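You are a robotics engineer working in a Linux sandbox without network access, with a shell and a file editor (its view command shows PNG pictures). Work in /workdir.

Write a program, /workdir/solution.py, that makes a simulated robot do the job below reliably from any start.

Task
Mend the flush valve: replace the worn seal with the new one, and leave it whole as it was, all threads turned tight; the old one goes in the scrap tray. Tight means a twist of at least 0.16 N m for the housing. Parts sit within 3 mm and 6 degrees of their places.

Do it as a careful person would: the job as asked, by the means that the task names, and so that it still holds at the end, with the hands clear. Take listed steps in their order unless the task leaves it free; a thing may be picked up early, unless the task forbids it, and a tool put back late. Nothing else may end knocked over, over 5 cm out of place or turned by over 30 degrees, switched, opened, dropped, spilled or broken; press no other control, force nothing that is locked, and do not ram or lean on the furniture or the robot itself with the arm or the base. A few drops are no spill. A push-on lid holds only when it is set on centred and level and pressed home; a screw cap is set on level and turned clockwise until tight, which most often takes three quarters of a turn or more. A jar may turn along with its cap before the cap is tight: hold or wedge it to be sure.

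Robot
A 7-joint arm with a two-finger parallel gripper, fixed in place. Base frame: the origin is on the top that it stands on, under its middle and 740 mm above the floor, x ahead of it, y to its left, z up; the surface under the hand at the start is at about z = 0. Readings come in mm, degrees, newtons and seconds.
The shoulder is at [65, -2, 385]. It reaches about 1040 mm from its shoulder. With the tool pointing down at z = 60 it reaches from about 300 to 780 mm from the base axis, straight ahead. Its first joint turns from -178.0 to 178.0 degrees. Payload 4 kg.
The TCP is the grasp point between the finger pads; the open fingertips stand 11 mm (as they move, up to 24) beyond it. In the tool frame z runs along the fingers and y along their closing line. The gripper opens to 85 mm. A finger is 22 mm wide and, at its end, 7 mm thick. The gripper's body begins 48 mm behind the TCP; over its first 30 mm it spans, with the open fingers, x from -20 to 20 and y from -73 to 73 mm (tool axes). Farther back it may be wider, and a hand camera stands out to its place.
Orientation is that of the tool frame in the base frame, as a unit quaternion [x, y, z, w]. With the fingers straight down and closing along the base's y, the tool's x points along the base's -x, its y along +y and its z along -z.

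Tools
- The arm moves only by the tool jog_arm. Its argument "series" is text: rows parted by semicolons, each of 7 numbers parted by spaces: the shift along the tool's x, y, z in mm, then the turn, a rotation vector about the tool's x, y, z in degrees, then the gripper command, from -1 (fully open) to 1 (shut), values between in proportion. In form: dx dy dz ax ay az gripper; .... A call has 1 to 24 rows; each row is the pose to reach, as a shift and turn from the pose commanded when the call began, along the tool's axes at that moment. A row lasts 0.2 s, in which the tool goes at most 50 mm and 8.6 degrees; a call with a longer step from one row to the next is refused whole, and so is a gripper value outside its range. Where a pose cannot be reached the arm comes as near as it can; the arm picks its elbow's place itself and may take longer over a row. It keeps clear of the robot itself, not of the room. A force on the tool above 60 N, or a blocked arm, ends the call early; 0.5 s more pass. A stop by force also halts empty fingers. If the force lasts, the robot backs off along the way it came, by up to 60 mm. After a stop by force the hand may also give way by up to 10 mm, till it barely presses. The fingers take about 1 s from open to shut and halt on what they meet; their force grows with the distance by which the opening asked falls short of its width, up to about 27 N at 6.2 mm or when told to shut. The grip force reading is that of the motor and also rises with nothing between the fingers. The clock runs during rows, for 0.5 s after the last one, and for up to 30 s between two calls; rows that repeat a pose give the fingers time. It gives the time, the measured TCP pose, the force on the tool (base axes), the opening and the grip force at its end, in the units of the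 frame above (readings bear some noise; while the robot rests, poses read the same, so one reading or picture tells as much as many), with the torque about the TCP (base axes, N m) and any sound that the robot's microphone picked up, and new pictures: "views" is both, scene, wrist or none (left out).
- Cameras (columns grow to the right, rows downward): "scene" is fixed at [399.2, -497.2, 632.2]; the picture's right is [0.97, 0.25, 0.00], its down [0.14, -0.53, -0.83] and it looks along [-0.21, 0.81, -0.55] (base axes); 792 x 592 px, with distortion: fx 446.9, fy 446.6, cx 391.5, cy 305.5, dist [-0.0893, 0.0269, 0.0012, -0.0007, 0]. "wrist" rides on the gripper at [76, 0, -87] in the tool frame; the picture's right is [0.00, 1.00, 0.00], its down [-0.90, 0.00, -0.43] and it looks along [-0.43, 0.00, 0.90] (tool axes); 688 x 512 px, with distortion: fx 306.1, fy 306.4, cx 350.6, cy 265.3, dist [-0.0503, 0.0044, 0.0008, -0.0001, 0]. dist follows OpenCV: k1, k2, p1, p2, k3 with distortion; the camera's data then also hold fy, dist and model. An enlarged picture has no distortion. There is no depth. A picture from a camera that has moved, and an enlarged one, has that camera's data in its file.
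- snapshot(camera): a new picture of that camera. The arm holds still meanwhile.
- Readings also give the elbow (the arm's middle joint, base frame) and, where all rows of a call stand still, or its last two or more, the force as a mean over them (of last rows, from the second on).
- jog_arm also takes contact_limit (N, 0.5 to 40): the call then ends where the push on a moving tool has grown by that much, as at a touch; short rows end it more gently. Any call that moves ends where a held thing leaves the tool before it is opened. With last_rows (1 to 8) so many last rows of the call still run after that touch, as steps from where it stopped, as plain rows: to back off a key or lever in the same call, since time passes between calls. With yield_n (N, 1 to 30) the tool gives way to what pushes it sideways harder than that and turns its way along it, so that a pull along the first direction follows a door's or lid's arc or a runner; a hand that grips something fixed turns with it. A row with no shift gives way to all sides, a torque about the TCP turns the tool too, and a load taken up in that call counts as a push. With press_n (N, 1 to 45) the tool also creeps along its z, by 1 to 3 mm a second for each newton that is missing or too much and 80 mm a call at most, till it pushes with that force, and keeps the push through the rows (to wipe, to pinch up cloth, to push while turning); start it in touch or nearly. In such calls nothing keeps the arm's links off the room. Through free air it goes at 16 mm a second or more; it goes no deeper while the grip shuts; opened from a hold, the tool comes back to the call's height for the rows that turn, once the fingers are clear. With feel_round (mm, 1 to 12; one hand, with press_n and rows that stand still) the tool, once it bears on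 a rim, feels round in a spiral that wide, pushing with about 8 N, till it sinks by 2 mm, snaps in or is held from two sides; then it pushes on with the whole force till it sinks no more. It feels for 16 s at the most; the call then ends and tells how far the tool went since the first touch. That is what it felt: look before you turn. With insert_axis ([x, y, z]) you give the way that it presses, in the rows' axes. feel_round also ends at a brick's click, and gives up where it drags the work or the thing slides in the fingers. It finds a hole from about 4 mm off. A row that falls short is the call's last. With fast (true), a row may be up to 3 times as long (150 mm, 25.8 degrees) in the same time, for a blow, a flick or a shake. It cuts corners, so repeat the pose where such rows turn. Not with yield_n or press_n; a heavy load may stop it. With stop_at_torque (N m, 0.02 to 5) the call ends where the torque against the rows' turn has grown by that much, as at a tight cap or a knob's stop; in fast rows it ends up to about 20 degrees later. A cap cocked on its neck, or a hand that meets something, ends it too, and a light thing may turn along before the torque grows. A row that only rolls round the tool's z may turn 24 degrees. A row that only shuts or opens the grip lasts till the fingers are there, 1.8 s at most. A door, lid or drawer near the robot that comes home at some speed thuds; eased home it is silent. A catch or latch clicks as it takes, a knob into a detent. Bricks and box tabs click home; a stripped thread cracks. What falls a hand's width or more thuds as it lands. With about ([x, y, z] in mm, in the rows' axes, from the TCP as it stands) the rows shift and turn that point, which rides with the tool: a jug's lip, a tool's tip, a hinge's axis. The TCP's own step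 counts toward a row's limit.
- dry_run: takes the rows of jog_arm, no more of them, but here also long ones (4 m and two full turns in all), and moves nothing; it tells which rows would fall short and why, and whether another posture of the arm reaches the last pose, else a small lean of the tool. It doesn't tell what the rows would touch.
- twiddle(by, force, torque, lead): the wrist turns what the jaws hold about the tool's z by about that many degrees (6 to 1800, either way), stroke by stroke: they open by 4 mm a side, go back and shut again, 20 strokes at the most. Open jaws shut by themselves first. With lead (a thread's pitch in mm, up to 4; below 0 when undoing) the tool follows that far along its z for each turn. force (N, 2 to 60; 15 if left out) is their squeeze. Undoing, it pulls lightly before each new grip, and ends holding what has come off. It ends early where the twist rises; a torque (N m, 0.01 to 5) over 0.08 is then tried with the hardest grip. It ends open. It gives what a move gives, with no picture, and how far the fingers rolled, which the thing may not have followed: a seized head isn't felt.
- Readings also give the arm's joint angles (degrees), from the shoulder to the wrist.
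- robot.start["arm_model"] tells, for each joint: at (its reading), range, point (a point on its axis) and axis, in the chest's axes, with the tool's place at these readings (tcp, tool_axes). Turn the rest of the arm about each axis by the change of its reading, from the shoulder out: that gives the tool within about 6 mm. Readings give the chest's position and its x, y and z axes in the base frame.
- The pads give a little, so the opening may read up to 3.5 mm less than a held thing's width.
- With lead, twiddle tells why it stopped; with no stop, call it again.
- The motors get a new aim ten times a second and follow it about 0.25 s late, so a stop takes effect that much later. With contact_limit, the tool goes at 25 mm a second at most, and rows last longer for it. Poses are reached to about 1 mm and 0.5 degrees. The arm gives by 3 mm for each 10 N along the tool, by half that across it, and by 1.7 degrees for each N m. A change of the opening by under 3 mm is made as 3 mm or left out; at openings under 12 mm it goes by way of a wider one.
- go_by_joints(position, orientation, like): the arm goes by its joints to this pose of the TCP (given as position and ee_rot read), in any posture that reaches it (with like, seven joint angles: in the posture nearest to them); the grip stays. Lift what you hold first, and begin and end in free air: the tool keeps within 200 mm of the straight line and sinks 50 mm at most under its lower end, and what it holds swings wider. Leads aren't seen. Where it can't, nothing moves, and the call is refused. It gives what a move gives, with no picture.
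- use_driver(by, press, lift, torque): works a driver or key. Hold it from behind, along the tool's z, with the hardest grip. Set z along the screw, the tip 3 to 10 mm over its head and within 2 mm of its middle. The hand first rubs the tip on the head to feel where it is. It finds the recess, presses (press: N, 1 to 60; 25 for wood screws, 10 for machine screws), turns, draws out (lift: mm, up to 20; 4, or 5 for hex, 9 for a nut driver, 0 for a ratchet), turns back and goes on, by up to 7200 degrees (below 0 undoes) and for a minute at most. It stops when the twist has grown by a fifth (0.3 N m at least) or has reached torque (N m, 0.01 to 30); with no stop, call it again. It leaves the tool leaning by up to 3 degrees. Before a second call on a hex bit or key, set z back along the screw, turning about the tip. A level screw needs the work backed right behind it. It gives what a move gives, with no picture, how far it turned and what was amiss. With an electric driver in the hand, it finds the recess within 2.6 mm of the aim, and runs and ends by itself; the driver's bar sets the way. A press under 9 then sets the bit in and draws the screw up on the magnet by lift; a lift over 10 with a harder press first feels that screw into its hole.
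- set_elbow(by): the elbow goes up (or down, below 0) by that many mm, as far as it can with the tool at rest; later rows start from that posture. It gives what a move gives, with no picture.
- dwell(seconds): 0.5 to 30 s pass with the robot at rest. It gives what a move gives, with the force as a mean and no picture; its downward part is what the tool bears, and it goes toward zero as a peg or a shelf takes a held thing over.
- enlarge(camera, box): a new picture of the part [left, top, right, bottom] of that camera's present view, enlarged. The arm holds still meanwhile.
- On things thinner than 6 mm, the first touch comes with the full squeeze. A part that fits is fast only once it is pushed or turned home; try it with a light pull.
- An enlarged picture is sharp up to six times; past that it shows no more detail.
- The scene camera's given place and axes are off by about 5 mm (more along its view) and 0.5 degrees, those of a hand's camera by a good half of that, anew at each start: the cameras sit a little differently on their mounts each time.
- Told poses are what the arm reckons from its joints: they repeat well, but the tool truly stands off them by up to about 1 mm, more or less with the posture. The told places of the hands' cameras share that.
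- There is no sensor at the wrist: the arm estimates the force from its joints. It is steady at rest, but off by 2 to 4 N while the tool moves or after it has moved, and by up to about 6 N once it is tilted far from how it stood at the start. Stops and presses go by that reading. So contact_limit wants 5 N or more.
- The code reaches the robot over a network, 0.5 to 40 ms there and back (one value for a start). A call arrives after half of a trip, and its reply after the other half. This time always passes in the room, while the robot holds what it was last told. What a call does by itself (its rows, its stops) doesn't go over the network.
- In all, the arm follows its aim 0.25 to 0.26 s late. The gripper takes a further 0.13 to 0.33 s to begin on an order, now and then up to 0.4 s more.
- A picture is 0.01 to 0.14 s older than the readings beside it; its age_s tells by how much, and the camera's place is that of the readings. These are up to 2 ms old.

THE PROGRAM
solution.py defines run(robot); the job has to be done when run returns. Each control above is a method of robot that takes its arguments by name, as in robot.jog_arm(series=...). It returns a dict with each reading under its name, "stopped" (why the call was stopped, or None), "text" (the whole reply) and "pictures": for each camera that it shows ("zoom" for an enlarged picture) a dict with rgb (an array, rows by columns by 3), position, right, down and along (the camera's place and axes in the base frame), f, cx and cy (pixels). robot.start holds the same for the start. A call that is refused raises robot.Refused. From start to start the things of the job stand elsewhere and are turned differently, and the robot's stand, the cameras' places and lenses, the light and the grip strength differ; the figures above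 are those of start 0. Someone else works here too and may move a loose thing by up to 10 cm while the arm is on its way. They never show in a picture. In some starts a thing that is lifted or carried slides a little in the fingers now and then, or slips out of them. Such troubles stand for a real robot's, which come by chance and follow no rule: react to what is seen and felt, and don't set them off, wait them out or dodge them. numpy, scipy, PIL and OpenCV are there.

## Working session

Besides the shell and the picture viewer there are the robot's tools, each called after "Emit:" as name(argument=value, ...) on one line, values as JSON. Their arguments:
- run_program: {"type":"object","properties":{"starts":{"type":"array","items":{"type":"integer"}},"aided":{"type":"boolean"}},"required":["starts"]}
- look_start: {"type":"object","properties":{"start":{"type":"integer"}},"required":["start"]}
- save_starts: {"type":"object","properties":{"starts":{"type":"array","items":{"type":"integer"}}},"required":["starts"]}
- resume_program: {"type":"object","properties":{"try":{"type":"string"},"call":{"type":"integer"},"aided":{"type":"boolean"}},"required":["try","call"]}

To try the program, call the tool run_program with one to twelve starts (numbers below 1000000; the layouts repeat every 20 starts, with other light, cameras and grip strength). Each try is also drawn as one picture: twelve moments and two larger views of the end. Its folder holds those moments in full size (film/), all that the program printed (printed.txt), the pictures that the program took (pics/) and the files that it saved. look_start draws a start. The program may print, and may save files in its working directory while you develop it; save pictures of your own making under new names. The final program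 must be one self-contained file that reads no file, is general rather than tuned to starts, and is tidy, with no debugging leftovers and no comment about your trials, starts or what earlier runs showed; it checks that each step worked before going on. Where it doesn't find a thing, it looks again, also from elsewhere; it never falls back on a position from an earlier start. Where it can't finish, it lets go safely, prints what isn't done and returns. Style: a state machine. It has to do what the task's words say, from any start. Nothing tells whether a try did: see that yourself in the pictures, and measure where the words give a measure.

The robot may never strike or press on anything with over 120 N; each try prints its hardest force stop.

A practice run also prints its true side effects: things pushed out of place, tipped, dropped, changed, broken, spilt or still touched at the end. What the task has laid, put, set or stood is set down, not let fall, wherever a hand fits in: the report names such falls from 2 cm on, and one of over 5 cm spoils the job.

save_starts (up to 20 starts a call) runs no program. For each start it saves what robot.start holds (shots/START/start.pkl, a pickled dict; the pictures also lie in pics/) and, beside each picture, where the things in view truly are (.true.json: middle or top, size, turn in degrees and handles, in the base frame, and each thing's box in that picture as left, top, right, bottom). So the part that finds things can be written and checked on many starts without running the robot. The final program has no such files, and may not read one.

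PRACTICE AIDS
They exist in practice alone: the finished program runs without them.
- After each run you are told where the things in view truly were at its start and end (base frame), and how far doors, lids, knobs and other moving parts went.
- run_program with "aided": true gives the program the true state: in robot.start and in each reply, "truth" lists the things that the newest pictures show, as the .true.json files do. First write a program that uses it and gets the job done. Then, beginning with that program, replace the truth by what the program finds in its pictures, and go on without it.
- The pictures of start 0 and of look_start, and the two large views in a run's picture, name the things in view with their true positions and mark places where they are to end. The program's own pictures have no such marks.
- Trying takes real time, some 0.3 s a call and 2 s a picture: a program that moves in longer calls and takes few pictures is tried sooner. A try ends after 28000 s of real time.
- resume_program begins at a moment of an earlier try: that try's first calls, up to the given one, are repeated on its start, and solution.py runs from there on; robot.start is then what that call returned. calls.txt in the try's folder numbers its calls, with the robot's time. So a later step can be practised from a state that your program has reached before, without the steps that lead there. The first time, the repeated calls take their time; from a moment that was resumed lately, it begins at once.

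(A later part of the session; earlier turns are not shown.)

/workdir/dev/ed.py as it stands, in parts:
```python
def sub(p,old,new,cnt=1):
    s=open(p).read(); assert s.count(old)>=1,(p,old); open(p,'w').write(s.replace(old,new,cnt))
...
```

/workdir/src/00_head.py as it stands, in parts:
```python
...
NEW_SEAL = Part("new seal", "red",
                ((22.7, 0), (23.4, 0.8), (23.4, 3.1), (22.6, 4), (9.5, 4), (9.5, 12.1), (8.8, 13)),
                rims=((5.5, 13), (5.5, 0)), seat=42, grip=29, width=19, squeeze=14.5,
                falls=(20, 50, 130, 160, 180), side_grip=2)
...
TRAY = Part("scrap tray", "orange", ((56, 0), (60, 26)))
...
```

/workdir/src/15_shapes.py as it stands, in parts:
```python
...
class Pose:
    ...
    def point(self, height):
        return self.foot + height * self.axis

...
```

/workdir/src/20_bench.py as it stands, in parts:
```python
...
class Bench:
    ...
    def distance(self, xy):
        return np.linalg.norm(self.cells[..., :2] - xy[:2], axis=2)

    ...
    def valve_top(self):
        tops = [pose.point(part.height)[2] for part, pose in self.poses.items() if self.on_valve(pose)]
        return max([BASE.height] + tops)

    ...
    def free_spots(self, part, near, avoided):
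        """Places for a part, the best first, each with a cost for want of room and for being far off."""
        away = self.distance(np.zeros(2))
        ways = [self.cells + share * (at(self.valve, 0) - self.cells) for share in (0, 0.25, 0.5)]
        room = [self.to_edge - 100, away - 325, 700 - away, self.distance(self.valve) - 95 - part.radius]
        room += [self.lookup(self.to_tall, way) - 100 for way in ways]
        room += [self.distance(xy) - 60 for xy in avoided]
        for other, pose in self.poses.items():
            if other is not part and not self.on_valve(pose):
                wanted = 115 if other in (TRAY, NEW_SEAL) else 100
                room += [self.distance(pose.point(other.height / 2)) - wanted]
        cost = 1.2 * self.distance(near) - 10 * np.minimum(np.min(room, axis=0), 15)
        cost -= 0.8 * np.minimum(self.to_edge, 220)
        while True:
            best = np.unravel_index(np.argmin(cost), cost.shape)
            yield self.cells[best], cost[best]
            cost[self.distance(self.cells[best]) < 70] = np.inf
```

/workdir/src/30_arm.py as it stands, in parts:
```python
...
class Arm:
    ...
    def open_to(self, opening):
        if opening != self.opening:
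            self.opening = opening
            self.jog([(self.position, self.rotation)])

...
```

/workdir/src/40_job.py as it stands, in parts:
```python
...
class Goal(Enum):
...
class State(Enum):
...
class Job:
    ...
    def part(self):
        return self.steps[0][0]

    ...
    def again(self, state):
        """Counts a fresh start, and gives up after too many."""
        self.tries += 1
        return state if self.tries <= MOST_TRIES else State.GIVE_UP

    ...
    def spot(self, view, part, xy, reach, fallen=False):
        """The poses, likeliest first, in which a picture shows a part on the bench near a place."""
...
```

```bash
cd /workdir; cat src/40_job.py
```

```text
# ---------------------------------------------------------------- the job

class Goal(Enum):
    BENCH = "on the bench"
    SCRAP = "in the scrap tray"
    VALVE = "on the valve"


class State(Enum):
    FIND_VALVE = auto()
    CALIBRATE = auto()
    SURVEY = auto()
    APPROACH = auto()
    GRASP = auto()
    UNSCREW = auto()
    LIFT = auto()
    CARRY = auto()
    SET_DOWN = auto()
    INSERT = auto()
    TIGHTEN = auto()
    RELEASE = auto()
    VERIFY = auto()
    NEXT_STEP = auto()
    RECOVER = auto()
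    SEARCH = auto()
    GIVE_UP = auto()
    WITHDRAW = auto()
    DONE = auto()


STEPS = ((SLEEVE, Goal.BENCH), (HOUSING, Goal.BENCH), (PISTON, Goal.BENCH), (WORN_SEAL, Goal.SCRAP),
         (NEW_SEAL, Goal.VALVE), (PISTON, Goal.VALVE), (HOUSING, Goal.VALVE), (SLEEVE, Goal.VALVE))

# Where trouble in a state leads, if not to RECOVER.
AFTER_TROUBLE = {State.FIND_VALVE: State.GIVE_UP, State.CALIBRATE: State.GIVE_UP, State.SURVEY: State.GIVE_UP,
                 State.GIVE_UP: State.WITHDRAW, State.WITHDRAW: State.DONE}


class Job:
    """The state machine. Each state has a method of its name, which gives the next state."""

    def __init__(self, robot):
        self.robot = robot
        self.arm = Arm(robot)
        self.eyes = Eyes(robot, self.arm)
        self.bench = Bench()
        self.steps = list(STEPS)    # those still to do, the present one first
        self.tries = 0              # fresh starts within the present step
        self.held = None            # pose of the part in the hand, in the tool frame
        self.slack = 0.0            # how much higher than that it may be
        self.gape = FULL_OPENING    # with which the fingers go round it
        self.target = np.zeros(3)   # the place under its middle that it is to rest on
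        self.fallen = False         # whether it may be lying, or upside down
        self.dropped = False        # whether it has slipped out since it was last set down
        self.detour = False         # whether it has to be put on the bench and taken anew
        self.avoided = []           # places on the bench that turned out to be taken
        self.misled = []            # places where the part seemed to be, but wasn't found
        # How far each part is turned from the way it has to go onto the valve; if held, less the hand's bearing.
        self.spins = Counter({HOUSING: -WINDING})

    def run(self):
        state = State.FIND_VALVE
        while state is not State.DONE:
            try:
                state = getattr(self, state.name.lower())()
            except (Trouble, self.robot.Refused) as trouble:
                print(f"{state.name.lower()}: {trouble}")
                if isinstance(trouble, Slip) and self.held:
                    self.let_go(Pose(at(self.arm.position, 0.0)))
                    self.dropped = True
                state = AFTER_TROUBLE.get(state, State.RECOVER)

    @property
    def part(self):
        return self.steps[0][0]

    @property
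    def goal(self):
        return Goal.BENCH if self.detour else self.steps[0][1]

    def again(self, state):
        """Counts a fresh start, and gives up after too many."""
        self.tries += 1
        return state if self.tries <= MOST_TRIES else State.GIVE_UP

    def in_place(self, pose):
        """Whether the part rests where it is to go. One that fell there is first set down anew."""
        bench, part = self.bench, self.part
        if self.dropped and self.tries < MOST_TRIES / 2:
            return False
        if self.goal is Goal.SCRAP:
            return np.linalg.norm((pose.foot - bench.poses[TRAY].foot)[:2]) < 42
        if self.goal is Goal.BENCH:
            return pose.tilt < 6 and np.linalg.norm(pose.foot - self.target) < 20
        miss = pose.point(part.height) - bench.seated(part).point(part.height)
        return pose.tilt < 4 and np.linalg.norm(miss) < 2.5

    def absent(self):
        """The trouble for a part that isn't there. If a search had it there, the next one passes that place by."""
        if self.tries:
            self.misled.append(self.bench.poses[self.part].point(self.part.height / 2))
        return Trouble(f"the {self.part.name} isn't where it was")

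    def trusted(self, pose):
        return all(np.linalg.norm(pose.point(self.part.height / 2) - place) > 40 for place in self.misled)

    def in_hand(self):
        return self.held.moved(self.arm.position, self.arm.rotation)

    def hold(self, pose):
        back = self.arm.rotation.inv()
        self.held = pose.moved(-back.apply(self.arm.position), back)

    def let_go(self, pose):
        self.bench.poses[self.part] = pose
        self.spins[self.part] += self.arm.bearing
        self.held, self.slack, self.dropped = None, 0.0, False

    # ------------------------------------------------------------ moving

    def discs(self, position, rotation, width):
        """The underside of the hand and of what it holds."""
        discs = hand_discs(position, rotation, width)
        if self.held is None:
            return discs
        return np.vstack([discs, part_discs(self.part, self.held.moved(position, rotation), -1)])

    def rise_for(self, position, rotation):
        """Goes up until the way across to a pose is clear; gives the height that this takes."""
        arm = self.arm
        height = HEAD_ROOM + max(p[2] - self.bench.headroom(self.discs(p, r, arm.width))
                                 for p, r in arm.line(position, rotation, 10.0))
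        if self.held is None and np.linalg.norm((position - arm.position)[:2]) > 30:
            height = max(height, PISTON.height + LOOK)
        if height > arm.position[2] + 2:
            arm.move(at(arm.position, height), step=CARRY_STEP if self.held else FREE_STEP)
        return height

    def travel(self, position, rotation):
        """Goes up as far as needed, across, and down."""
        step = CARRY_STEP if self.held else FREE_STEP
        height = self.rise_for(position, rotation)
        if height > position[2] + 2:
            self.arm.move(at(position, height), rotation, step)
        self.arm.move(position, rotation, step)

    def awkwardness(self, position, rotation):
        """How crowded the hand is in a pose, and how far the wrist is from where it does well."""
        bench = self.bench
        wrist = position - rotation.apply(HAND_LENGTH * UP)
        stretch = np.linalg.norm(wrist - SHOULDER)
        overhang = rotation.apply(UP)[2] > -0.95 and bench.lookup(bench.to_edge, wrist) < 30
        return (bench.crowding(self.discs(position, rotation, self.gape), self.part)
                + 15 * abs(stretch - np.clip(stretch, *WRIST_RANGE)) + 400 * overhang)

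    def handiest(self, options):
        """Of (position, rotation, cost) options, the least awkward pose that is in reach."""
        for position, rotation, _ in sorted(options, key=lambda o: o[2] + self.awkwardness(o[0], o[1])):
            if self.arm.reaches(position, rotation):
                return position, rotation
        raise Trouble(f"the {self.part.name} or its place is out of reach")

    def goal_places(self):
        """The places that the part may go to, the best first, each with a cost."""
        bench = self.bench
        if self.goal is Goal.VALVE:
            return [(at(bench.valve, self.part.seat), 0.0)]
        if self.goal is Goal.SCRAP:
            return [(at(bench.poses[TRAY].foot, TRAY_FLOOR), 0.0)]
        near, count = (self.arm.position, 8) if self.detour else (bench.valve, 1)
        return list(islice(bench.free_spots(self.part, near, self.avoided), count))

    def top_grips(self, pose):
        """Ways to take a standing part, leaning only if need be. Each try favours another side."""
        part, options = self.part, []
        pinch = min(part.grip, part.height - 4)
        end = self.goal_places()[0][0] + part.grip * UP
        slant = turn_between(UP, pose.axis if pose.tilt > 6 else UP)
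        for twist in range(-135, 136, 15):
            straight = pointing_down(pose.foot, twist, lean=0)
            cost = abs(twist - (0, 70, -70)[self.tries % 3]) + 0.3 * self.awkwardness(end, straight)
            for lean in (0,) if self.bench.on_valve(pose) else (0, -20, 20, -35, 35):
                rotation = slant * straight * Rot.from_euler("y", lean, degrees=True)
                position = pose.point(pinch) - rotation.apply((part.grip - pinch) * UP)
                options.append((position, rotation, cost + 700 * (lean != 0) + 5 * abs(lean)))
        return options

    def side_grips(self, pose):
        """Ways to take a fallen part. Only a tool that leans over its top can stand it up in one go."""
        part, options = self.part, []
        point = pose.point(part.side_grip if pose.tilt < 120 else min(part.side_grip, 15))
        floor = 26 + underside(part, pose) * (underside(part, pose) > 6)
        leans = {45: 0, 30: 30, 0: 600, -25: 700} if pose.tilt < 120 else {48: 0, 35: 100}
        if part is WORN_SEAL:
            leans = {0: 0, 25: 100, -25: 100}
        for angle in [azimuth(pose.axis)] if pose.tilt < 150 else range(0, 360, 30):
            for lean, roll, twist in product(leans, (0,) if part in SEALS else (0, -15, 15), (0, 180)):
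                rotation = about_z(angle) * Rot.from_euler("zyx", [twist, lean, roll], degrees=True) * FLIP
                out = UP - rotation.apply(UP)
                position = point + max(floor + abs(roll) / 2 - point[2], 0.0) * out / out[2]
                options.append((position, rotation, leans[lean] + 10 * abs(roll)))
        return options

    def tool_for(self, place, rotation):
        """The tool's pose, near this rotation, that rests the held part on a place, upright if it can."""
        bend = np.degrees(np.arccos(np.clip(-self.held.axis[2], -1, 1)))
        tilt = 0.0 if bend < MOST_LEAN + 6 else bend - MOST_LEAN if self.part in SEALS else self.part.falls[0]
        to_tool = turn_between(self.held.axis, -UP).as_rotvec()
        up = Rot.from_rotvec(to_tool * tilt / max(bend, 1e-6)).apply(self.held.axis)
        if self.goal is not Goal.SCRAP and not self.slack:
            rotation = turn_between(rotation.apply(up), UP) * rotation
        pose = resting(self.part, place, rotation.apply(self.held.axis))
        return pose.foot - rotation.apply(self.held.foot), rotation

    def placings(self):
        """Ways to put the held part down: on the valve facing as it did, on its side easy to stand up."""
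        arm, options = self.arm, []
        spin = self.spins[self.part] + arm.bearing if self.goal is Goal.VALVE else 0.0
        for (place, cost), turn in product(self.goal_places(), range(-180, 180, 20)):
            near = pointing_down(place, turn) if self.goal is Goal.SCRAP else about_z(turn - spin) * arm.rotation
            position, rotation = self.tool_for(place, near)
            pose = self.held.moved(position, rotation)
            if pose.tilt > 80 and self.detour:
                cost += min(self.awkwardness(p, r) for p, r, _ in self.side_grips(pose)[:2])
            options.append((position, rotation, cost + abs(turn)))
        return options

    # ------------------------------------------------------------ looking

    def vantages(self, xy):
        """Takes the hand from one high viewpoint round a place to the next, and gives the pictures."""
        arm = self.arm
        for outward, sideways in ((60, 0), (-90, 0), (0, -170), (0, 170), (230, 0)):
            spot = xy[:2] + about_z(azimuth(xy)).apply([outward, sideways, 0])[:2]
            position = at(self.bench.clear_of_shelf(unit(spot) * np.clip(np.linalg.norm(spot), 360, 670)), 430)
            arm.move(at(arm.position, max(arm.position[2], TALL + 60)))
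            arm.run_line(position, pointing_down(position, lean=20 if outward > 0 else 0), FREE_STEP)
            if self.held is None:
                arm.raise_elbow()
            yield self.eyes.look(over_bench=self.bench.valve is None)
        yield self.eyes.look("scene")

    def spot_valve(self, views):
        """The place at which the pictures best show the sleeve on the housing, or None."""
        def score(pose):
            housing = Pose(at(pose.foot, HOUSING.seat))
            return sum(overlap(view, SLEEVE, pose, view.hidden) * (1 + overlap(view, HOUSING, housing, view.hidden))
                       for view in views)

        places = places_round(np.zeros(2), WORK_RANGE[1], SLEEVE.seat)
        poses = [pose for view in views for pose in search(view, SLEEVE, places, UP, view.hidden)]
        best = max(poses, key=score, default=None)
        return best.foot[:2] if best and score(best) > LEAST_OVERLAP else None

    def spot(self, view, part, xy, reach, fallen=False):
        """The poses, likeliest first, in which a picture shows a part on the bench near a place."""
        places = self.bench.places(view, xy, reach, fallen)
        axes = [UP]
        for tilt in part.falls if fallen else ():
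            axes += [heading(angle, tilt) for angle in range(0, 360, 15 if tilt < 180 else 360)]
        ignored = self.bench.covered(view, part)
        scored = [(overlap(view, part, pose, ignored), pose)
                  for axis in axes for pose in search(view, part, places, axis, ignored)]
        return [pose for score, pose in sorted(scored, key=lambda s: -s[0]) if score > LEAST_OVERLAP]

    def locate(self, view, part, xy, reach, fallen=False):
        """Notes where a picture shows a part; tells whether it does."""
        poses = self.spot(view, part, xy, reach, fallen)
        if poses:
            self.bench.poses[part] = poses[0]
        return bool(poses)

    def anything_moved(self, view):
        """Looks anew for each loose thing whose place the picture shows empty; tells whether it found one."""
        moved = False
        for part, pose in list(self.bench.poses.items()):
            if part is not self.part and part is not WORN_SEAL and not self.bench.on_valve(pose):
                seen = silhouette(view, part.profile, pose) & ~self.bench.covered(view, part)
                if seen.sum() > 200 and (view.signal("wood")[seen] > 0).mean() > 0.4:
                    self.locate(view, part, pose.foot, 200, fallen=self.fallen)
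                    moved |= np.linalg.norm(self.bench.poses[part].foot - pose.foot) > 15
        return moved

    def check_grip(self):
        """Measures how the part sits in the fingers."""
        part = self.part
        if self.arm.width < 10:
            raise Slip(f"the {part.name} isn't in the fingers")
        if self.slack or part in SEALS and self.goal is not Goal.VALVE:
            return
        pose = self.eyes.measure(part, [self.in_hand()], (1.5, 2.5, 2.5, 0.05 * (part in SEALS)), 0.55)
        if pose is None:
            raise Trouble(f"the {part.name} has shifted in the fingers")
        self.hold(pose)

    # ------------------------------------------------------------ states: getting to know the bench

    def find_valve(self):
        first = self.eyes.first
        guess = self.spot_valve(list(first.values()))
< truncated lines 302-309 >
...        return State.CALIBRATE
        raise Trouble("the valve is nowhere to be seen")

    def calibrate(self):
        """Measures the sleeve from several sides, which gives both the camera's mount and the valve's axis."""
        bench, sightings = self.bench, []
        top = SLEEVE.seat + SLEEVE.height
        for twist, height in ((0, 130), (-110, LOOK), (0, LOOK), (110, LOOK)):
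            self.arm.move(at(bench.valve, top + height), pointing_down(bench.valve, twist))
            view = self.eyes.look()
            bench.add(view)
            for guess in search(view, SLEEVE, places_round(bench.valve, 40, SLEEVE.seat), UP, view.hidden)[:1]:
                view = self.eyes.close_up(SLEEVE, [guess])
                pose, found = fit(view, SLEEVE, guess, (5.0, 6.0, 0.3, 0.0))
                if found > 0.6:
                    sightings.append((view, pose.point(SLEEVE.height)))
                    bench.valve = pose.foot[:2]
        if len(sightings) < 3:
            raise Trouble("the sleeve can't be measured")
        bench.valve = self.eyes.calibrate(sightings, top)
        bench.poses = {part: bench.seated(part) for part in (SLEEVE, HOUSING, PISTON, WORN_SEAL)}
        return State.SURVEY

    def survey(self):
        bench = self.bench
        for view in self.vantages(bench.valve):
            bench.add(view)
            for part in (TRAY, NEW_SEAL):
                if part not in bench.poses:
                    self.locate(view, part, bench.valve, 550)
            if TRAY in bench.poses and NEW_SEAL in bench.poses:
                bench.add(self.eyes.look("scene"))
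                bench.survey(self.eyes.first["scene"].position)
                return State.APPROACH
        raise Trouble("the new seal or the scrap tray is nowhere to be seen")

    # ------------------------------------------------------------ states: taking a part

    def approach(self):
        """Goes over the part and measures it from there. It may already be where it is to go."""
        arm, bench, part = self.arm, self.bench, self.part
        self.detour, self.gape = False, part.width + (11 if part in SEALS else 24)
        known = bench.poses[part]
        middle = known.point(part.height / 2)
        arm.open_to(FULL_OPENING)
        position, rotation = self.handiest(self.top_grips(Pose(at(middle, known.foot[2]))))
        top = known.foot[2] + part.height + 20 * self.fallen
        position = at(position, max(top, bench.valve_top() * bench.on_valve(known)) + LOOK)
        headroom = bench.headroom(self.discs(position, rotation, FULL_OPENING))
        self.travel(position + max(HEAD_ROOM - headroom, 0.0) * UP, rotation)
        if bench.on_valve(known):
            return State.GRASP
        view = self.eyes.look()
        self.anything_moved(view)
        poses = self.spot(view, part, middle, 130, self.fallen)
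        if poses and np.linalg.norm((poses[0].point(part.height / 2) - middle)[:2]) > 25:
            bench.poses[part] = poses[0]
            return self.again(State.APPROACH)
        guesses = []
        for pose in poses:
            near = np.linalg.norm((pose.point(part.height / 2) - middle)[:2]) < 45
            if near and all(pose.axis @ other.axis < 0.95 for other in guesses):
                guesses.append(pose)
        freedom = (4.0, 5.0, 6.0, 0.0) if self.fallen else (4.0, 0.5, 0.5, 0.0)
        pose = self.eyes.measure(part, guesses, freedom) if guesses else None
        if pose is None:
            raise self.absent()
        bench.poses[part] = pose
        return State.NEXT_STEP if self.in_place(pose) else State.GRASP

    def grasp(self):
        """Closes the fingers on the part. One that can't be taken along its axis needs a detour."""
        arm, bench, part = self.arm, self.bench, self.part
        pose = bench.poses[part]
        on_valve, standing = bench.on_valve(pose), pose.tilt < 45
        if not standing:
            self.gape = min(2 * part.radius + 24, FULL_OPENING)
        grip, rotation = self.handiest(self.top_grips(pose) if standing else self.side_grips(pose))
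        self.detour = part is not WORN_SEAL and (pose.tilt > 6 or rotation.apply(UP)[2] > -0.995)
        way = pose.axis if standing and pose.tilt > 6 else UP
        over = grip + (part_discs(part, pose, 1)[:, 2].max() + 32 - grip[2]) * way
        self.travel(over, rotation)
        arm.open_to(self.gape)
        arm.settle(over, rotation)
        if standing and part in SEALS:
            if not arm.feel_to(grip - 8 * way, rotation):
                raise self.absent()
            if abs(arm.position[2] - grip[2] + 1) > (8 if self.fallen or self.detour else 4):
                raise Trouble(f"the fingers didn't come down on the {part.name}'s disc")
            arm.move(grip + ((arm.position - grip) @ way + (2.0 if on_valve else 0.8)) * way, rotation)
        elif arm.feel_to(grip, rotation) and arm.position[2] > grip[2] + (4 if standing else 14):
            raise Trouble(f"the fingers met something on their way to the {part.name}")
        if part is HOUSING and on_valve:
            return State.UNSCREW
        arm.open_to(part.squeeze)
        return State.LIFT

    def unscrew(self):
        """Loosens the housing, then turns it under a light pull until it lets itself be lifted."""
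        arm, valve = self.arm, self.bench.valve
        height = self.bench.poses[HOUSING].foot[2] + HOUSING.grip
        if self.bench.poses[HOUSING].foot[2] < HOUSING.seat + 1.5:
            arm.settle(at(valve, height), arm.rotation)
            turned = arm.twiddle(by=-340, force=25, lead=-PITCH)
            self.spins[HOUSING] += turned
            height += PITCH * turned / 360
        for _ in range(4):
            arm.open_to(HOUSING.width + 16)
            arm.settle(at(valve, height), arm.rolled_to(-110))
            arm.open_to(0.0)
            height = arm.position[2]
            arm.jog([(arm.position + 2 * UP, arm.rotation)])
            for _ in range(8):
                arm.move(arm.position + PITCH / 12 * UP, about_z(30) * arm.rotation)
                self.spins[HOUSING] += 30
                height += PITCH / 12
                if arm.position[2] > height + 1.2 and not arm.feel_to(arm.position + 10 * UP, limit=8):
                    self.bench.poses[HOUSING] = Pose(at(valve, arm.position[2] - HOUSING.grip))
                    return State.LIFT
        raise Trouble("the housing doesn't come off")

    def lift(self):
        """Checks the grip by its width, and lifts the part clear."""
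        arm, bench, part = self.arm, self.bench, self.part
        pose = bench.poses[part]
        standing = pose.tilt < 45
        width_known = standing or pose.tilt < 120 and part not in SEALS
        if arm.width < 12 or width_known and abs(arm.width - part.width) > 5:
            raise Trouble(f"the fingers missed the {part.name}")
        self.hold(bench.poses.pop(part))
        self.spins[part] -= arm.bearing
        self.held.foot[1] -= self.held.point(part.grip if standing else part.side_grip)[1]
        rise = HEAD_ROOM + max(bench.valve_top() - pose.foot[2], 0.0) * bench.on_valve(pose)
        arm.move(arm.position + rise * UP, step=CARRY_STEP)
        return State.CARRY

    # ------------------------------------------------------------ states: putting it in its place

    def carry(self):
        """Takes the part low over its goal, and measures it in the fingers at both ends of the way."""
        bench = self.bench
        position, rotation = self.handiest(self.placings())
        middle = self.held.moved(position, rotation).point(self.part.height / 2)
        self.target = at(middle, self.goal_places()[0][0][2])
        over = {Goal.VALVE: bench.valve_top(), Goal.SCRAP: TRAY.height + 30, Goal.BENCH: 0.0}[self.goal]
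        position = position + (over + HEAD_ROOM - self.target[2]) * UP
        for move in (self.rise_for, self.travel):
            move(position, rotation)
            self.check_grip()
            view = self.eyes.look()
            if self.anything_moved(view):
                return self.again(State.CARRY)
        if self.goal is Goal.SCRAP:
            views = chain([view], self.vantages(self.target))
            if not any(self.locate(view, TRAY, self.target, 250) for view in views):
                raise Trouble("the scrap tray is nowhere to be seen")
            self.target = at(bench.poses[TRAY].foot, TRAY_FLOOR)
            if np.linalg.norm((self.target - self.in_hand().foot)[:2]) > 20:
                return self.again(State.CARRY)
        return State.INSERT if self.goal is Goal.VALVE else State.SET_DOWN

    def set_down(self):
        arm = self.arm
        position, rotation = self.tool_for(self.target, arm.rotation)
        arm.settle(at(position, arm.position[2]), rotation)
        arm.feel_to(position - (10 + self.slack) * UP, rotation)
        if arm.position[2] > position[2] + (10 if self.detour or self.goal is Goal.SCRAP else 3):
            self.avoided.append(self.target)
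            return self.again(State.CARRY)
        return State.RELEASE

    def insert(self):
        """Lowers the part onto the valve, feeling round wherever it catches."""
        def proud():
            return self.in_hand().foot[2] > rest[2] + 2.5

        arm, part = self.arm, self.part
        rest = self.target + THREAD * (part is HOUSING) * UP
        position, rotation = self.tool_for(rest, arm.rotation)
        arm.settle(position + (self.bench.valve_top() + 2.5 - rest[2]) * UP, rotation)
        if part is NEW_SEAL:
            arm.feel_round(2.5)
        else:
            arm.feel_to(position - 4 * UP, rotation)
        for radius in (3, 4):
            if proud():
                self.check_grip()
            if proud():
                position, rotation = self.tool_for(rest, rotation)
                arm.move(at(position, arm.position[2] + 2), rotation)
                arm.feel_round(radius)
        if proud():
            raise Trouble(f"the {part.name} doesn't go home")
        return State.TIGHTEN if part is HOUSING else State.RELEASE

    def tighten(self):
        """Screws the housing down until a second go at the full torque no longer turns it."""
        arm, valve = self.arm, self.bench.valve
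        arm.open_to(HOUSING.width + 16)
        self.let_go(self.bench.seated(HOUSING))
        arm.settle(at(valve, HOUSING.seat + THREAD + HOUSING.grip), arm.rolled_to(0))
        turned = 0.0
        for _ in range(4):
            more = arm.twiddle(by=700, force=20, lead=PITCH, torque=TIGHT)
            turned += more
            if "rose" in (arm.reply["stopped"] or "") and more < 25:
                if turned < 0.85 * WINDING:
                    raise Trouble("the housing binds before it is down")
                return State.RELEASE
        raise Trouble("the housing doesn't get tight")

    def release(self):
        arm, bench, part = self.arm, self.bench, self.part
        if self.held:
            pose = self.in_hand()
            self.fallen = self.detour
            self.let_go(bench.seated(part) if self.goal is Goal.VALVE
                        else resting(part, at(pose.point(part.height / 2), self.target[2]), pose.axis))
        arm.open_to(self.gape)
        top = bench.valve_top() if self.goal is Goal.VALVE else self.target[2] + part.height
        arm.move(at(arm.position, max(top + LOOK, arm.position[2] + 30)), step=CARRY_STEP)
        arm.open_to(FULL_OPENING)
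        return self.again(State.APPROACH) if self.detour else State.VERIFY

    def verify(self):
        """Looks whether the part is where it was put."""
        bench, part = self.bench, self.part
        if self.goal is Goal.SCRAP:
            right = self.locate(self.eyes.look(), part, self.target, 35, fallen=True)
        else:
            pose = self.eyes.measure(part, [bench.poses[part]], (1.5, 3.0, 1.5, 0.0), 0.3)
            right = pose is not None and self.in_place(pose)
        if not right:
            raise Trouble(f"the {part.name} doesn't sit right {self.goal.value}")
        return State.NEXT_STEP

    def next_step(self):
        self.steps.pop(0)
        self.tries, self.fallen, self.dropped, self.misled = 0, False, False, []
        self.target = np.zeros(3)
        return State.APPROACH if self.steps else State.WITHDRAW

    # ------------------------------------------------------------ states: when things go wrong, and the end

    def recover(self):
        """A part that is still held is put on the bench, to be taken anew. Any other is looked for."""
        arm = self.arm
        if self.again(State.RECOVER) is State.GIVE_UP:
            return State.GIVE_UP
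        if self.held:
            if not self.slack:
                self.detour, self.slack = True, 40.0
                self.held.foot -= self.slack * arm.rotation.inv().apply(UP)
            return State.CARRY
        arm.open_to(FULL_OPENING if arm.position[2] > 100 else self.gape)
        arm.move(at(arm.position, max(arm.position[2], SLEEVE.seat + SLEEVE.height + LOOK)), step=CARRY_STEP)
        arm.open_to(FULL_OPENING)
        self.robot.dwell(seconds=4)
        return State.SEARCH

    def search(self):
        """Looks for the part on the valve, then all over the bench."""
        bench, part = self.bench, self.part
        self.detour = False
        last = bench.poses[part].point(part.height / 2)
        guesses = [Pose(at(bench.valve, part.seat + higher)) for higher in (0, 12, 24, 36)]
        self.travel(at(bench.valve, SLEEVE.seat + SLEEVE.height + LOOK), pointing_down(bench.valve))
        if part in SEALS:
            self.travel(at(bench.valve, BASE.height + 2 * LOOK), pointing_down(bench.valve))
        pose = self.eyes.measure(part, guesses, (3.0, 5.0, 4.0, 0.0))
        if pose and bench.on_valve(pose) and self.trusted(pose):
            bench.poses[part], self.fallen = pose, False
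            if self.goal is Goal.VALVE and part is not HOUSING and self.in_place(pose):
                bench.poses[part] = guesses[0]
                return State.NEXT_STEP
            return State.APPROACH
        self.fallen = True
        for view in self.vantages(last):
            self.anything_moved(view)
            for pose in filter(self.trusted, self.spot(view, part, last, 800, fallen=True)):
                bench.poses[part] = pose
                return State.APPROACH
        if self.misled:
            self.misled = []
            return self.again(State.SEARCH)
        print(f"The {part.name} is nowhere to be seen.")
        return State.GIVE_UP

    def give_up(self):
        print("Not done:", "; ".join(f"{part.name} {goal.value}" for part, goal in self.steps))
        if self.held:
            self.arm.feel_to(at(self.arm.position, 20.0))
        self.arm.open_to(FULL_OPENING)
        return State.WITHDRAW

    def withdraw(self):
        self.arm.move(at(self.arm.position, max(self.arm.position[2], TALL + 40)))
        return State.DONE


def run(robot):
    Job(robot).run()
```

```bash
cd /workdir; cat dev/hook.py; cat build.sh; cat dev/ed.py; grep -l "slipped out" runs/*/printed.txt | head -80 | tr '\n' ' '
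```

```text
# ---- dev hook
import builtins, pickle, traceback, time as _time
LOG=open('log.txt','w')
def log(*a): builtins.print(*a,file=LOG,flush=True)
def print(*a): builtins.print(' '.join(map(str,a))[:70]); log('PRINT',*a)
np.set_printoptions(precision=1,suppress=True,floatmode='fixed')
class Spy:
    def __init__(s,r):
        s.r=r; s.start=r.start; s.Refused=r.Refused; s.T={}; s.n=0; s.z=-1; s.upd(r.start)
    def upd(s,x):
        for t in x.get('truth',[]) or []: s.T[t['name']]=t
    def __getattr__(s,name):
        def call(**kw):
            x=getattr(s.r,name)(**kw); s.n+=1; s.upd(x); s.z+=name=='enlarge'
            if name=='twiddle': log('   twiddle',s.n,kw.get('by'),x.get('fingers rolled'),x['stopped'],x['position'],x['grip_width'])
            elif name=='jog_arm' and (x['stopped'] or 'out of reach' in x['text']): log('   !',s.n,x['time'],x['position'],(x['stopped'] or x['text'][:200]).replace("the force on the tool changed","F")[:(20 if "force on the tool changed" in (x["stopped"] or "") else 90)],x['grip_width'])
            elif name=='go_by_joints': log('   by joints',x['joint angles'],x['stopped'])
            elif name=='dry_run' and 'short' in x['text']: log('   dry',x['text'][17:100])
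            for l in x.get('text','').split('\n'):
                if any(w in l.lower() for w in ('thud','click','crack','sound','heard','microphone')): log('   SOUND',s.n,l[:100])
            return x
        return call
def truth(part):
    t=SPY.T.get(part.name if part is not TRAY else 'scrap')
    if not t: return None
    return np.array(t.get('centre') or t.get('top'),float),t.get('tilt'),t.get('yaw')
_fit=fit
def fit(view,part,guess,*a,**k):
    pose,found=_fit(view,part,guess,*a,**k); t=truth(part)
    c=pose.point(part.height/2)
    log('   fit',SPY.n,part.name,c,'moved',c-guess.point(part.height/2),'tilt %.1f az %.0f found %.2f ov %.2f'%(pose.tilt,azimuth(pose.axis),found,overlap(view,part,pose,view.hidden)),*(('err',c-t[0],t[1:]) if t else ()))
    FITS.append(dict(n=SPY.n,z=SPY.z,part=part.name,guess=vars(guess),pose=vars(pose),args=a,mount=JOB.eyes.mounts['wrist'],tint=view.tint,P=JOB.arm.position,Q=JOB.arm.rotation.as_quat(),w=JOB.arm.width,truth=t,state=STATE[0]))
    return pose,found
FITS=[]; STATE=['']
def _wrap(name):
    f=getattr(Job,name)
    def g(self):
        a=self.arm; STATE[0]=name
        log('[%s]'%name,SPY.n,'t=%s'%a.reply['time'],self.steps[0][0].name if self.steps else '',a.position,'w',a.width,'j7',a.reply['joint angles'][6])
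        r=f(self)
        if name=='calibrate': log('   mount',np.array2string(self.eyes.mounts['wrist'],precision=2),'valve',self.bench.valve)
        if name=='survey':
            log('   found',{p.name:q.foot for p,q in self.bench.poses.items() if p in (TRAY,NEW_SEAL)},truth(TRAY),truth(NEW_SEAL))
            pickle.dump(dict(bare=self.bench.bare,valve=self.bench.valve,poses={p.name:q.foot for p,q in self.bench.poses.items()}),open('bench.pkl','wb'))
        return r
    setattr(Job,name,g)
for _s in State:
    if _s is not State.DONE: _wrap(_s.name.lower())

# fault injection: (step index, share of the way) drawn from the start's readings
DROP=None
_travel=Job.travel
def travel(self,position,rotation):
    global DROP
    if DROP and self.held and len(STEPS)-len(self.steps)==DROP[0] and not self.detour:
        a=self.arm; share=DROP[1]; DROP=None
        h=self.rise_for(position,rotation); h=max(h,position[2]); P0=a.position
        d1=np.linalg.norm((position-P0)[:2]); d2=h-position[2]; s=share*(d1+d2)
        if s>d1: a.move(at(position,h),rotation,CARRY_STEP); L=a.line(position,rotation,CARRY_STEP); k=int((s-d1)/d2*len(L))
        else: L=a.line(at(position,h),rotation,CARRY_STEP); k=int(s/d1*len(L))
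        L=L[:k+1][-20:] if k<20 else L[:20]
        rows=a.series(L).split(';'); a.opening=min(a.width+14,85); op=a.series(L).split(';')
        k=max(len(rows)-3,0); a.reply=self.robot.jog_arm(series=';'.join(rows[:k]+op[k:]+op[-1:]*3))
        log('   DROPPED',self.part.name,a.position); builtins.print('DROPPED',self.part.name,a.position)
        raise Slip('injected')
    return _travel(self,position,rotation)
Job.travel=travel
def run(robot):
    global DROP,SPY,JOB,STEPS
    if INJECT:
        g=np.random.default_rng(int(robot.start['pictures']['wrist']['rgb'].sum())+INJECT[0]); DROP=(g.choice(INJECT[1]),g.uniform(*INJECT[2]))
        if len(INJECT)>3:
            STEPS=STEPS[:DROP[0]+1]
    SPY=Spy(robot); JOB=Job(SPY); t0=_time.process_time()
    try:
        JOB.run()
        if JOB.steps: robot.dwell(seconds=6)
    except Exception: log(traceback.format_exc()); raise
    finally: pickle.dump(FITS,open('fits.pkl','wb')); log('cpu',_time.process_time()-t0)
#!/bin/bash
# build.sh [dev [inject tuple]]
if [ "$1" = dev ]; then cat src/[0-8]*.py <(echo "INJECT=${2:-None}") dev/hook.py > solution.py; else cat src/[0-8]*.py > solution.py; fi
python3 -c "import ast;ast.parse(open('/workdir/solution.py').read())"
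def sub(p,old,new,cnt=1):
    s=open(p).read(); assert s.count(old)>=1,(p,old); open(p,'w').write(s.replace(old,new,cnt))
def between(p,a,b,new):
    s=open(p).read(); i=s.index(a); j=s.index(b,i) if b else len(s); open(p,'w').write(s[:i]+new+s[j:])
H,V,S,E,B,A,J=['/workdir/src/'+n for n in ('00_head.py','10_vision.py','15_shapes.py','17_eyes.py','20_bench.py','30_arm.py','40_job.py')]
runs/027_start5/printed.txt runs/031_start4/printed.txt runs/033_start9/printed.txt runs/034_start14/printed.txt runs/036_start0/printed.txt runs/038_start33/printed.txt runs/038_start36/printed.txt runs/041_start12/printed.txt runs/041_start4/printed.txt runs/042_start6/printed.txt runs/042_start8/printed.txt 
```

```bash
cd /workdir; cat src/10_vision.py src/15_shapes.py; sed -n 296,312p src/40_job.py
```

```text
# ---------------------------------------------------------------- pictures

def unit(v):
    return np.asarray(v, float) / np.linalg.norm(v, axis=-1, keepdims=True)


def at(xy, z):
    return np.array([xy[0], xy[1], z], float)


def wood_tint(rgb):
    """Log colour of the bench top: the commonest warm tint in a picture."""
    logs = np.log(cv2.blur(rgb, (5, 5))[::3, ::3].reshape(-1, 3) + DARK_OFFSET)
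    u, v = logs[:, 0] - logs[:, 1], logs[:, 2] - logs[:, 1]
    warm = (u - v > 0.38) & (u > 0.12) & (v < -0.15) & (u - v < 1.0)
    return np.median(logs[warm], axis=0) if warm.sum() > 300 else WOOD_TINT


class View:
    """A picture with its camera. Colours are told relative to the bench top."""

    def __init__(self, picture, tint, mount=np.zeros(6)):
        self.rgb = picture["rgb"]
        self.tint = tint
        self.told_position = np.array(picture["position"], float)
        told = np.column_stack([picture["right"], picture["down"], picture["along"]])
        self.told_axes = Rot.from_matrix(told).as_matrix()
        self.focal = np.array([picture["f"], picture.get("fy", picture["f"])], float)
        self.centre = np.array([picture["cx"], picture["cy"]], float)
        self.dist = np.array(picture.get("dist", np.zeros(5)), float)
        self.size = np.array(self.rgb.shape[1::-1])
        self.hidden = np.zeros(self.rgb.shape[:2], bool)
        self.signals = {}
        self.remount(mount)

    def remount(self, mount):
        """Corrects the camera by a shift (mm) and a turn (degrees) in its own axes."""
        self.position = self.told_position + self.told_axes @ mount[:3]
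        self.axes = self.told_axes @ Rot.from_rotvec(mount[3:], degrees=True).as_matrix()

    def project(self, points):
        local = (points - self.position) @ self.axes
        x, y = np.moveaxis((local[..., :2] / np.maximum(local[..., 2:], 1e-3)).clip(-2.0, 2.0), -1, 0)
        k1, k2, p1, p2, k3 = self.dist
        r2 = x * x + y * y
        radial = 1 + r2 * (k1 + r2 * (k2 + r2 * k3))
        bent = np.stack([x * radial + 2 * p1 * x * y + p2 * (r2 + 2 * x * x),
                         y * radial + p1 * (r2 + 2 * y * y) + 2 * p2 * x * y], axis=-1)
        return bent * self.focal + self.centre

    def shows(self, pixels, margin=1):
        return np.all((pixels >= margin) & (pixels <= self.size - 1 - margin), axis=-1)

    def scale(self, point):
        """Pixels per mm at a point."""
        return self.focal[0] / max((point - self.position) @ self.axes[:, 2], 1.0)

    def signal(self, name):
        """A picture that is positive where the named colour is, and negative elsewhere."""
        if "light" not in self.signals:
            smooth = cv2.GaussianBlur(self.rgb.astype(np.float32), (0, 0), 0.9)
            logs = np.log(smooth + DARK_OFFSET) - self.tint.astype(np.float32)
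            self.signals.update(light=logs.mean(axis=2), u=logs[..., 0] - logs[..., 1],
                                v=logs[..., 2] - logs[..., 1])
        if name not in self.signals:
            self.signals[name] = COLOURS[name](*(self.signals[k] for k in ("light", "u", "v")))
        return self.signals[name]

    def fill(self, hulls):
        """The mask of the pixels that these convex bodies cover, each given by its corners."""
        mask = np.zeros(self.rgb.shape[:2], np.uint8)
        for corners in hulls:
            outline = cv2.convexHull(np.round(self.project(corners) * 8).astype(np.int32))
            cv2.fillConvexPoly(mask, outline, 1, shift=3)
        return mask > 0

    def lookup(self, mask, pixels):
        column, row = np.moveaxis(np.round(pixels).astype(int).clip(0, self.size - 1), -1, 0)
        return mask[row, column]

    def edges_along(self, pixels, normals, steps):
        """How strong an edge is at each step (half a pixel apart) along each normal."""
        if "logs" not in self.signals:
            self.signals["logs"] = np.log(cv2.GaussianBlur(self.rgb.astype(np.float32), (0, 0), 1.0) + 25)
        steps = np.concatenate([steps[:2] - 1, steps, steps[-2:] + 1])
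        places = (pixels[:, None] + normals[:, None] * steps[:, None]).astype(np.float32)
        line = cv2.remap(self.signals["logs"], places[..., 0], places[..., 1], cv2.INTER_CUBIC,
                         borderMode=cv2.BORDER_REPLICATE)
        change = line[:, 4:] - line[:, :-4]
        tint = change - change.mean(axis=2, keepdims=True)
        return np.sqrt((change ** 2 + 4 * tint ** 2).sum(axis=2))

# ---------------------------------------------------------------- round parts in pictures

def turn_between(a, b):
    """The shortest rotation that takes the unit vector a to b."""
    normal = np.cross(a, b)
    sine = np.linalg.norm(normal)
    about = normal / sine if sine > 1e-9 else np.array([1.0, 0.0, 0.0])
    return Rot.from_rotvec(about * np.arctan2(sine, np.dot(a, b)))


@dataclass
class Pose:
    """Where a round part is: the middle of its foot, its axis, and how a grip has squashed it."""
    foot: np.ndarray
    axis: np.ndarray = field(default_factory=UP.copy)
    squash: np.ndarray = field(default_factory=lambda: np.zeros((3, 3)))

    @property
    def tilt(self):
        return np.degrees(np.arccos(np.clip(self.axis[2], -1, 1)))

    @property
    def frame(self):
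        return (np.eye(3) - self.squash) @ turn_between(UP, self.axis).as_matrix()

    def point(self, height):
        return self.foot + height * self.axis

    def place(self, local):
        return self.foot + local @ self.frame.T

    def moved(self, position, rotation):
        """This pose, taken from a frame at that position and rotation to the frame that holds it."""
        turn = rotation.as_matrix()
        return Pose(position + turn @ self.foot, turn @ self.axis, turn @ self.squash @ turn.T)


def circle(radius, height, count=48):
    angles = np.linspace(0, 2 * np.pi, count, endpoint=False)
    return np.column_stack([radius * np.cos(angles), radius * np.sin(angles), np.full(count, height)])


def heading(angle, tilt=90.0):
    """The unit vector that is tilted from the upright toward an azimuth."""
    return Rot.from_euler("yz", [tilt, angle], degrees=True).apply(UP)


def underside(part, pose):
    return min(pose.place(circle(r, h))[:, 2].min() for r, h in part.profile)


def resting(part, place, axis):
    """The pose of a part with this axis, its middle over a place and its lowest point at that height."""
    pose = Pose(-axis * part.height / 2, axis)
    return Pose(pose.foot + place - underside(part, pose) * UP, axis)


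def silhouette(view, profile, pose):
    rings = [pose.place(circle(r, h)) for r, h in profile]
    return view.fill(np.vstack(pair) for pair in zip(rings, rings[1:]))


def overlap(view, part, pose, ignored):
    """How well the part's colour fills its silhouette and no more, from 0 to 1."""
    def share(name, profile):
        inside = silhouette(view, profile, pose) & ~ignored
        return (view.signal(name)[inside] > 0).sum() / max(inside.sum(), 1)

    mask = silhouette(view, part.coloured or part.profile, pose)
    seen = mask & ~ignored
    if seen.sum() < max(0.35 * mask.sum(), 12):
        return 0.0
    reach = 2 * int(0.2 * np.sqrt(mask.sum())) + 3
    near = cv2.dilate(mask.astype(np.uint8), np.ones((reach, reach), np.uint8)) > 0
    colour = (view.signal(part.colour) > 0) & near & ~ignored
    side_on = abs(unit(pose.point(part.height / 2) - view.position) @ pose.axis) < 0.65
    weight = share(*part.mark) if part.mark and side_on else 1.0
    if part.coloured:
        above = [(r, h) for r, h in part.profile if h >= part.coloured[-1][1] and r < part.radius]
        seen &= colour | ~silhouette(view, above, pose)
        weight *= 1 - share("wood", part.profile)
    return weight * (seen & colour).sum() / max((seen | colour).sum(), 1)


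def search(view, part, places, axis, ignored):
    """The likeliest few poses of a part, by its colour, that rest with this axis on these places."""
    profile = part.coloured or part.profile
    pose = Pose(-axis * (profile[0][1] + profile[-1][1]) / 2, axis)
    whole = pose.place(np.vstack([circle(r, h, 12) for r, h in part.profile]))
    inner = pose.place(np.vstack([circle(0.85 * r, h, 12) for r, h in profile]))
    outer = pose.place(np.vstack([circle(r + 25, h, 12) for r, h in profile]))
    middles = places - whole[:, 2].min() * UP
    colour = (view.signal(part.colour) > 0) & ~ignored
    near = cv2.dilate(colour.astype(np.uint8), np.ones((9, 9), np.uint8)) > 0
    pixels = view.project(middles)
    middles = middles[view.shows(pixels) & view.lookup(near, pixels)]

    def share(mask, points):
        return view.lookup(mask, view.project(middles[:, None] + points)).mean(axis=1)

    scores = share(colour, inner) - 0.7 * share(colour, outer) - share(view.signal("wood") > 0, 0.85 * whole)
    found = []
    while len(found) < 3 and len(scores) and scores.max() > 0.15:
        close = np.linalg.norm(middles - middles[np.argmax(scores)], axis=1) < part.radius
        best = close & (scores > scores.max() - 0.03)
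        found.append(Pose(pose.foot + middles[best].mean(axis=0), axis))
        scores[close] = -1.0
    return found


def places_round(xy, reach, level=0.0):
    """A grid of places within reach of a point, at one height."""
    ticks = np.arange(-reach, reach + 1, np.clip(reach / 40, 3, 8))
    offsets = np.stack(np.meshgrid(ticks, ticks, [0.0]), axis=-1).reshape(-1, 3)
    places = at(xy, level) + offsets[np.linalg.norm(offsets, axis=1) <= reach]
    away = np.hypot(places[:, 0], places[:, 1])
    return places[(away > WORK_RANGE[0]) & (away < WORK_RANGE[1])]


def contour(view, part, pose):
    """The points of a part that make edges in a picture, in its own frame, and the edges' ways."""
    eye = np.linalg.solve(pose.frame, view.position - pose.foot)
    points = [circle(r, h, 24 + int(3 * r)) for r, h in part.profile]
    ways = [np.cross(UP, ring) for ring in points]
    away, toward = np.hypot(*eye[:2]), np.arctan2(eye[1], eye[0])
    for (radius, low), (_, high) in zip(part.profile, part.profile[1:]):
        if high - low > 5 and away > radius:
            for angle in toward + np.arccos(radius / away) * np.array([-1, 1]):
                heights = np.arange(low + 1.5, high - 1, 2.5)
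                points.append(at(radius * np.array([np.cos(angle), np.sin(angle)]), 0) + np.outer(heights, UP))
                ways.append(np.tile(UP, (len(heights), 1)))
    points, ways = np.vstack(points), np.vstack(ways)
    steps = np.concatenate([np.arange(-3, 3, 0.3), np.arange(3, 150, 1.5)])
    rays = points[:, None] + unit(eye - points)[:, None] * steps[:, None]
    radii, heights = np.transpose(part.profile)
    inside = np.hypot(rays[..., 0], rays[..., 1]) < np.interp(rays[..., 2], heights, radii, 0, 0) - 0.03
    keep = ~inside.any(axis=1) & ~((points[:, 2] > part.loose[0]) & (points[:, 2] < part.loose[1]))
    rims = [circle(r, h, 40) for r, h in part.rims if (eye[2] - h if h else -eye[2]) > 0.5 * away]
    return np.vstack([points[keep], *rims]), unit(np.vstack([ways[keep], *(np.cross(UP, r) for r in rims)]))


def fit(view, part, guess, freedom, closing=np.zeros(3)):
    """Fits a part to the edges in a picture. Gives its pose and the share of its contour found.

    freedom: how far it may be off sideways, in height, in tilt and in squash along closing.
    """
    spread = np.array([freedom[0], freedom[0], freedom[1], freedom[2], freedom[2], freedom[3]])
    pivot = min(part.grip, part.height)
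    scale = view.scale(guess.point(pivot))

    def posed(change):
        shift, tip, squash = np.split(change * spread, [3, 5])
        axis = Rot.from_rotvec(guess.frame[:, :2] @ tip, degrees=True).apply(guess.axis)
        return Pose(guess.point(pivot) + shift - pivot * axis, axis,
                    guess.squash + squash * np.outer(closing, closing))

    def probe(change, reach):
        """The edges across the contour, and how the contour moves across itself with the pose."""
        pose = posed(change)
        points, ways = contour(view, part, pose)
        pixels = view.project(pose.place(points))
        normals = unit(view.project(pose.place(points + 0.1 * ways)) - pixels)[:, ::-1] * [1, -1]
        slopes = np.column_stack([((view.project(posed(change + 0.01 * e).place(points)) - pixels)
                                   * normals).sum(axis=1) / 0.01 for e in np.eye(6)])
        usable = view.shows(pixels, 4) & ~view.lookup(view.hidden, pixels)
        if usable.sum() < 15:
            raise LookupError
        steps = np.arange(-int(reach) - 1, int(reach) + 1.1, 0.5)
        return steps, view.edges_along(pixels[usable], normals[usable], steps), slopes[usable]

    def coarse():
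        """The best of many random poses, by the edges that they lie on."""
        steps, strength, slopes = probe(np.zeros(6), 14 * scale)
        ridges = strength * (strength >= ndimage.maximum_filter1d(strength, 5))
        nearness = ndimage.maximum_filter1d(np.clip(ridges / CLEAR_EDGE / 2, 0, 1), 2 * int(scale) + 3)
        random, best = np.random.default_rng(0), np.zeros((1, 6))
        for width in (1.0, 0.4, 0.15):
            trials = np.vstack([best, np.resize(best, (4000, 6)) + width * random.normal(size=(4000, 6))])
            index = np.round(2 * (trials @ slopes.T - steps[0])).astype(int).clip(0, len(steps) - 1)
            scores = nearness[np.arange(len(slopes)), index].mean(axis=1) - 0.012 * (trials ** 2).sum(axis=1)
            best = trials[np.argsort(-scores)[:40]]
        return best[0]

    try:
        change = coarse()
        for window in (1.5, 1.0, 0.7, 0.7):
            reach = max(window * scale, 2.0)
            steps, strength, slopes = probe(change, reach)
            index = np.argmax(strength * np.exp(-0.5 * (steps / reach) ** 2), axis=1).clip(1, len(steps) - 2)
            before, peak, after = (strength[np.arange(len(index)), index + k] for k in (-1, 0, 1))
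            between = (0.5 * (after - before) / np.maximum(2 * peak - before - after, 1e-6)).clip(-2, 2)
            miss, clear = -steps[index] - 0.5 * between, np.clip(peak / CLEAR_EDGE - 0.5, 0, 1)
            for _ in range(3):
                weights = clear / (1 + (miss / (0.3 * reach)) ** 2) ** 2 * 400 / scale ** 2 / len(miss)
                more = -np.linalg.solve(slopes.T * weights @ slopes + np.eye(6), slopes.T * weights @ miss + change)
                change, miss = change + more, miss + slopes @ more
    except LookupError:
        return guess, 0.0
    return posed(change), np.mean((np.abs(miss) < max(0.4 * scale, 0.9)) & (peak > CLEAR_EDGE))

    # ------------------------------------------------------------ states: getting to know the bench

    def find_valve(self):
        first = self.eyes.first
        guess = self.spot_valve(list(first.values()))
        guesses = [300 * heading(angle)[:2] for angle in (0, 45, -45)]
        for xy in guesses if guess is None else [guess] + guesses:
            view = next(self.vantages(xy))
            self.bench.valve = self.spot_valve([view])
            if self.bench.valve is not None:
                self.bench.add(first["scene"])
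                self.bench.add(view)
                return State.CALIBRATE
        raise Trouble("the valve is nowhere to be seen")

    def calibrate(self):
```

```bash
cd /workdir; cp -r src /tmp/src_before_w6; python3 - <<'EOF'
exec(open('/workdir/dev/ed.py').read())
sub(B,'''        """Places for a part, the best first, each with a cost for want of room and for being far off."""
''','''        """Places for a part, the best first, each with a cost for want of room, for being far off
        and for being under the way that a seal is carried."""
''')
sub(B,'''        cost -= 0.8 * np.minimum(self.to_edge, 220)
''','''        cost -= 0.8 * np.minimum(self.to_edge, 220)
        ends = [self.poses[other].foot for other in (TRAY, NEW_SEAL) if other in self.poses]
        carried = [self.distance(xy) for end in ends for xy in np.linspace(self.valve, end[:2], 12)]
        cost += 2 * np.maximum(90 - np.min(carried, axis=0), 0)
''')
sub(J,'''        poses = self.spot(view, part, middle, 130, self.fallen)
        if poses and np.linalg.norm((poses[0].point(part.height / 2) - middle)[:2]) > 25:
            bench.poses[part] = poses[0]
            return self.again(State.APPROACH)
        guesses = []
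        for pose in poses:
            near = np.linalg.norm((pose.point(part.height / 2) - middle)[:2]) < 45
            if near and all(pose.axis @ other.axis < 0.95 for other in guesses):
                guesses.append(pose)
''','''        poses = self.spot(view, part, middle, 130, self.fallen)
        offsets = [np.linalg.norm((pose.point(part.height / 2) - middle)[:2]) for pose in poses]
        if poses and min(offsets) > 25:
            bench.poses[part] = poses[0]
            return self.again(State.APPROACH)
        guesses = []
        for pose, offset in zip(poses, offsets):
            if offset < 45 and all(pose.axis @ other.axis < 0.95 for other in guesses):
                guesses.append(pose)
''')
sub(J,'''        arm.open_to(self.gape)
        top = bench.valve_top() if''','''        arm.open_to(min(self.gape, arm.width + 12) if self.goal is Goal.SCRAP else self.gape)
        top = bench.valve_top() if''')
EOF
ls runs/03[89]_start*/bench.pkl | wc -l; ls /tmp/*.py; for f in runs/027_start5 runs/031_start4 runs/033_start9 runs/034_start14 runs/036_start0 runs/041_start12 runs/041_start4 runs/042_start6 runs/042_start8; do echo $f; grep -h "slipped\|DROPPED" $f/printed.txt; done
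```

```text
24
/tmp/a.py
/tmp/b.py
/tmp/bm.py
/tmp/c.py
/tmp/e.py
/tmp/ins.py
/tmp/lg.py
/tmp/ov.py
/tmp/pl.py
/tmp/rf.py
/tmp/sp.py
/tmp/st.py
/tmp/t.py
/tmp/unused.py
/tmp/v.py
runs/027_start5
carry: the part slipped out of the fingers
runs/031_start4
DROPPED overflow sleeve [369.1  10.8  85.4]
carry: the part slipped out of the fingers
runs/033_start9
carry: the part slipped out of the fingers
lift: the part slipped out of the fingers
DROPPED piston [432.2  73.6 204.2]
runs/034_start14
DROPPED worn seal [708.7  59.8 164.8]
grasp: the part slipped out of the fingers
runs/036_start0
insert: the part slipped out of the fingers
DROPPED piston [400.0 104.6 203.4]
runs/041_start12
DROPPED worn seal [702.6  54.8 115.1]
lift: the part slipped out of the fingers
carry: the part slipped out of the fingers
runs/041_start4
DROPPED worn seal [573.8  12.6 112.7]
lift: the part slipped out of the fingers
lift: the part slipped out of the fingers
grasp: the part slipped out of the fingers
grasp: the part slipped out of the fingers
grasp: the part slipped out of the fingers
grasp: the part slipped out of the fingers
runs/042_start6
DROPPED worn seal [603.0  84.6 182.0]
grasp: the part slipped out of the fingers
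runs/042_start8
lift: the part slipped out of the fingers
DROPPED worn seal [523.4  75.8 111.3]
```

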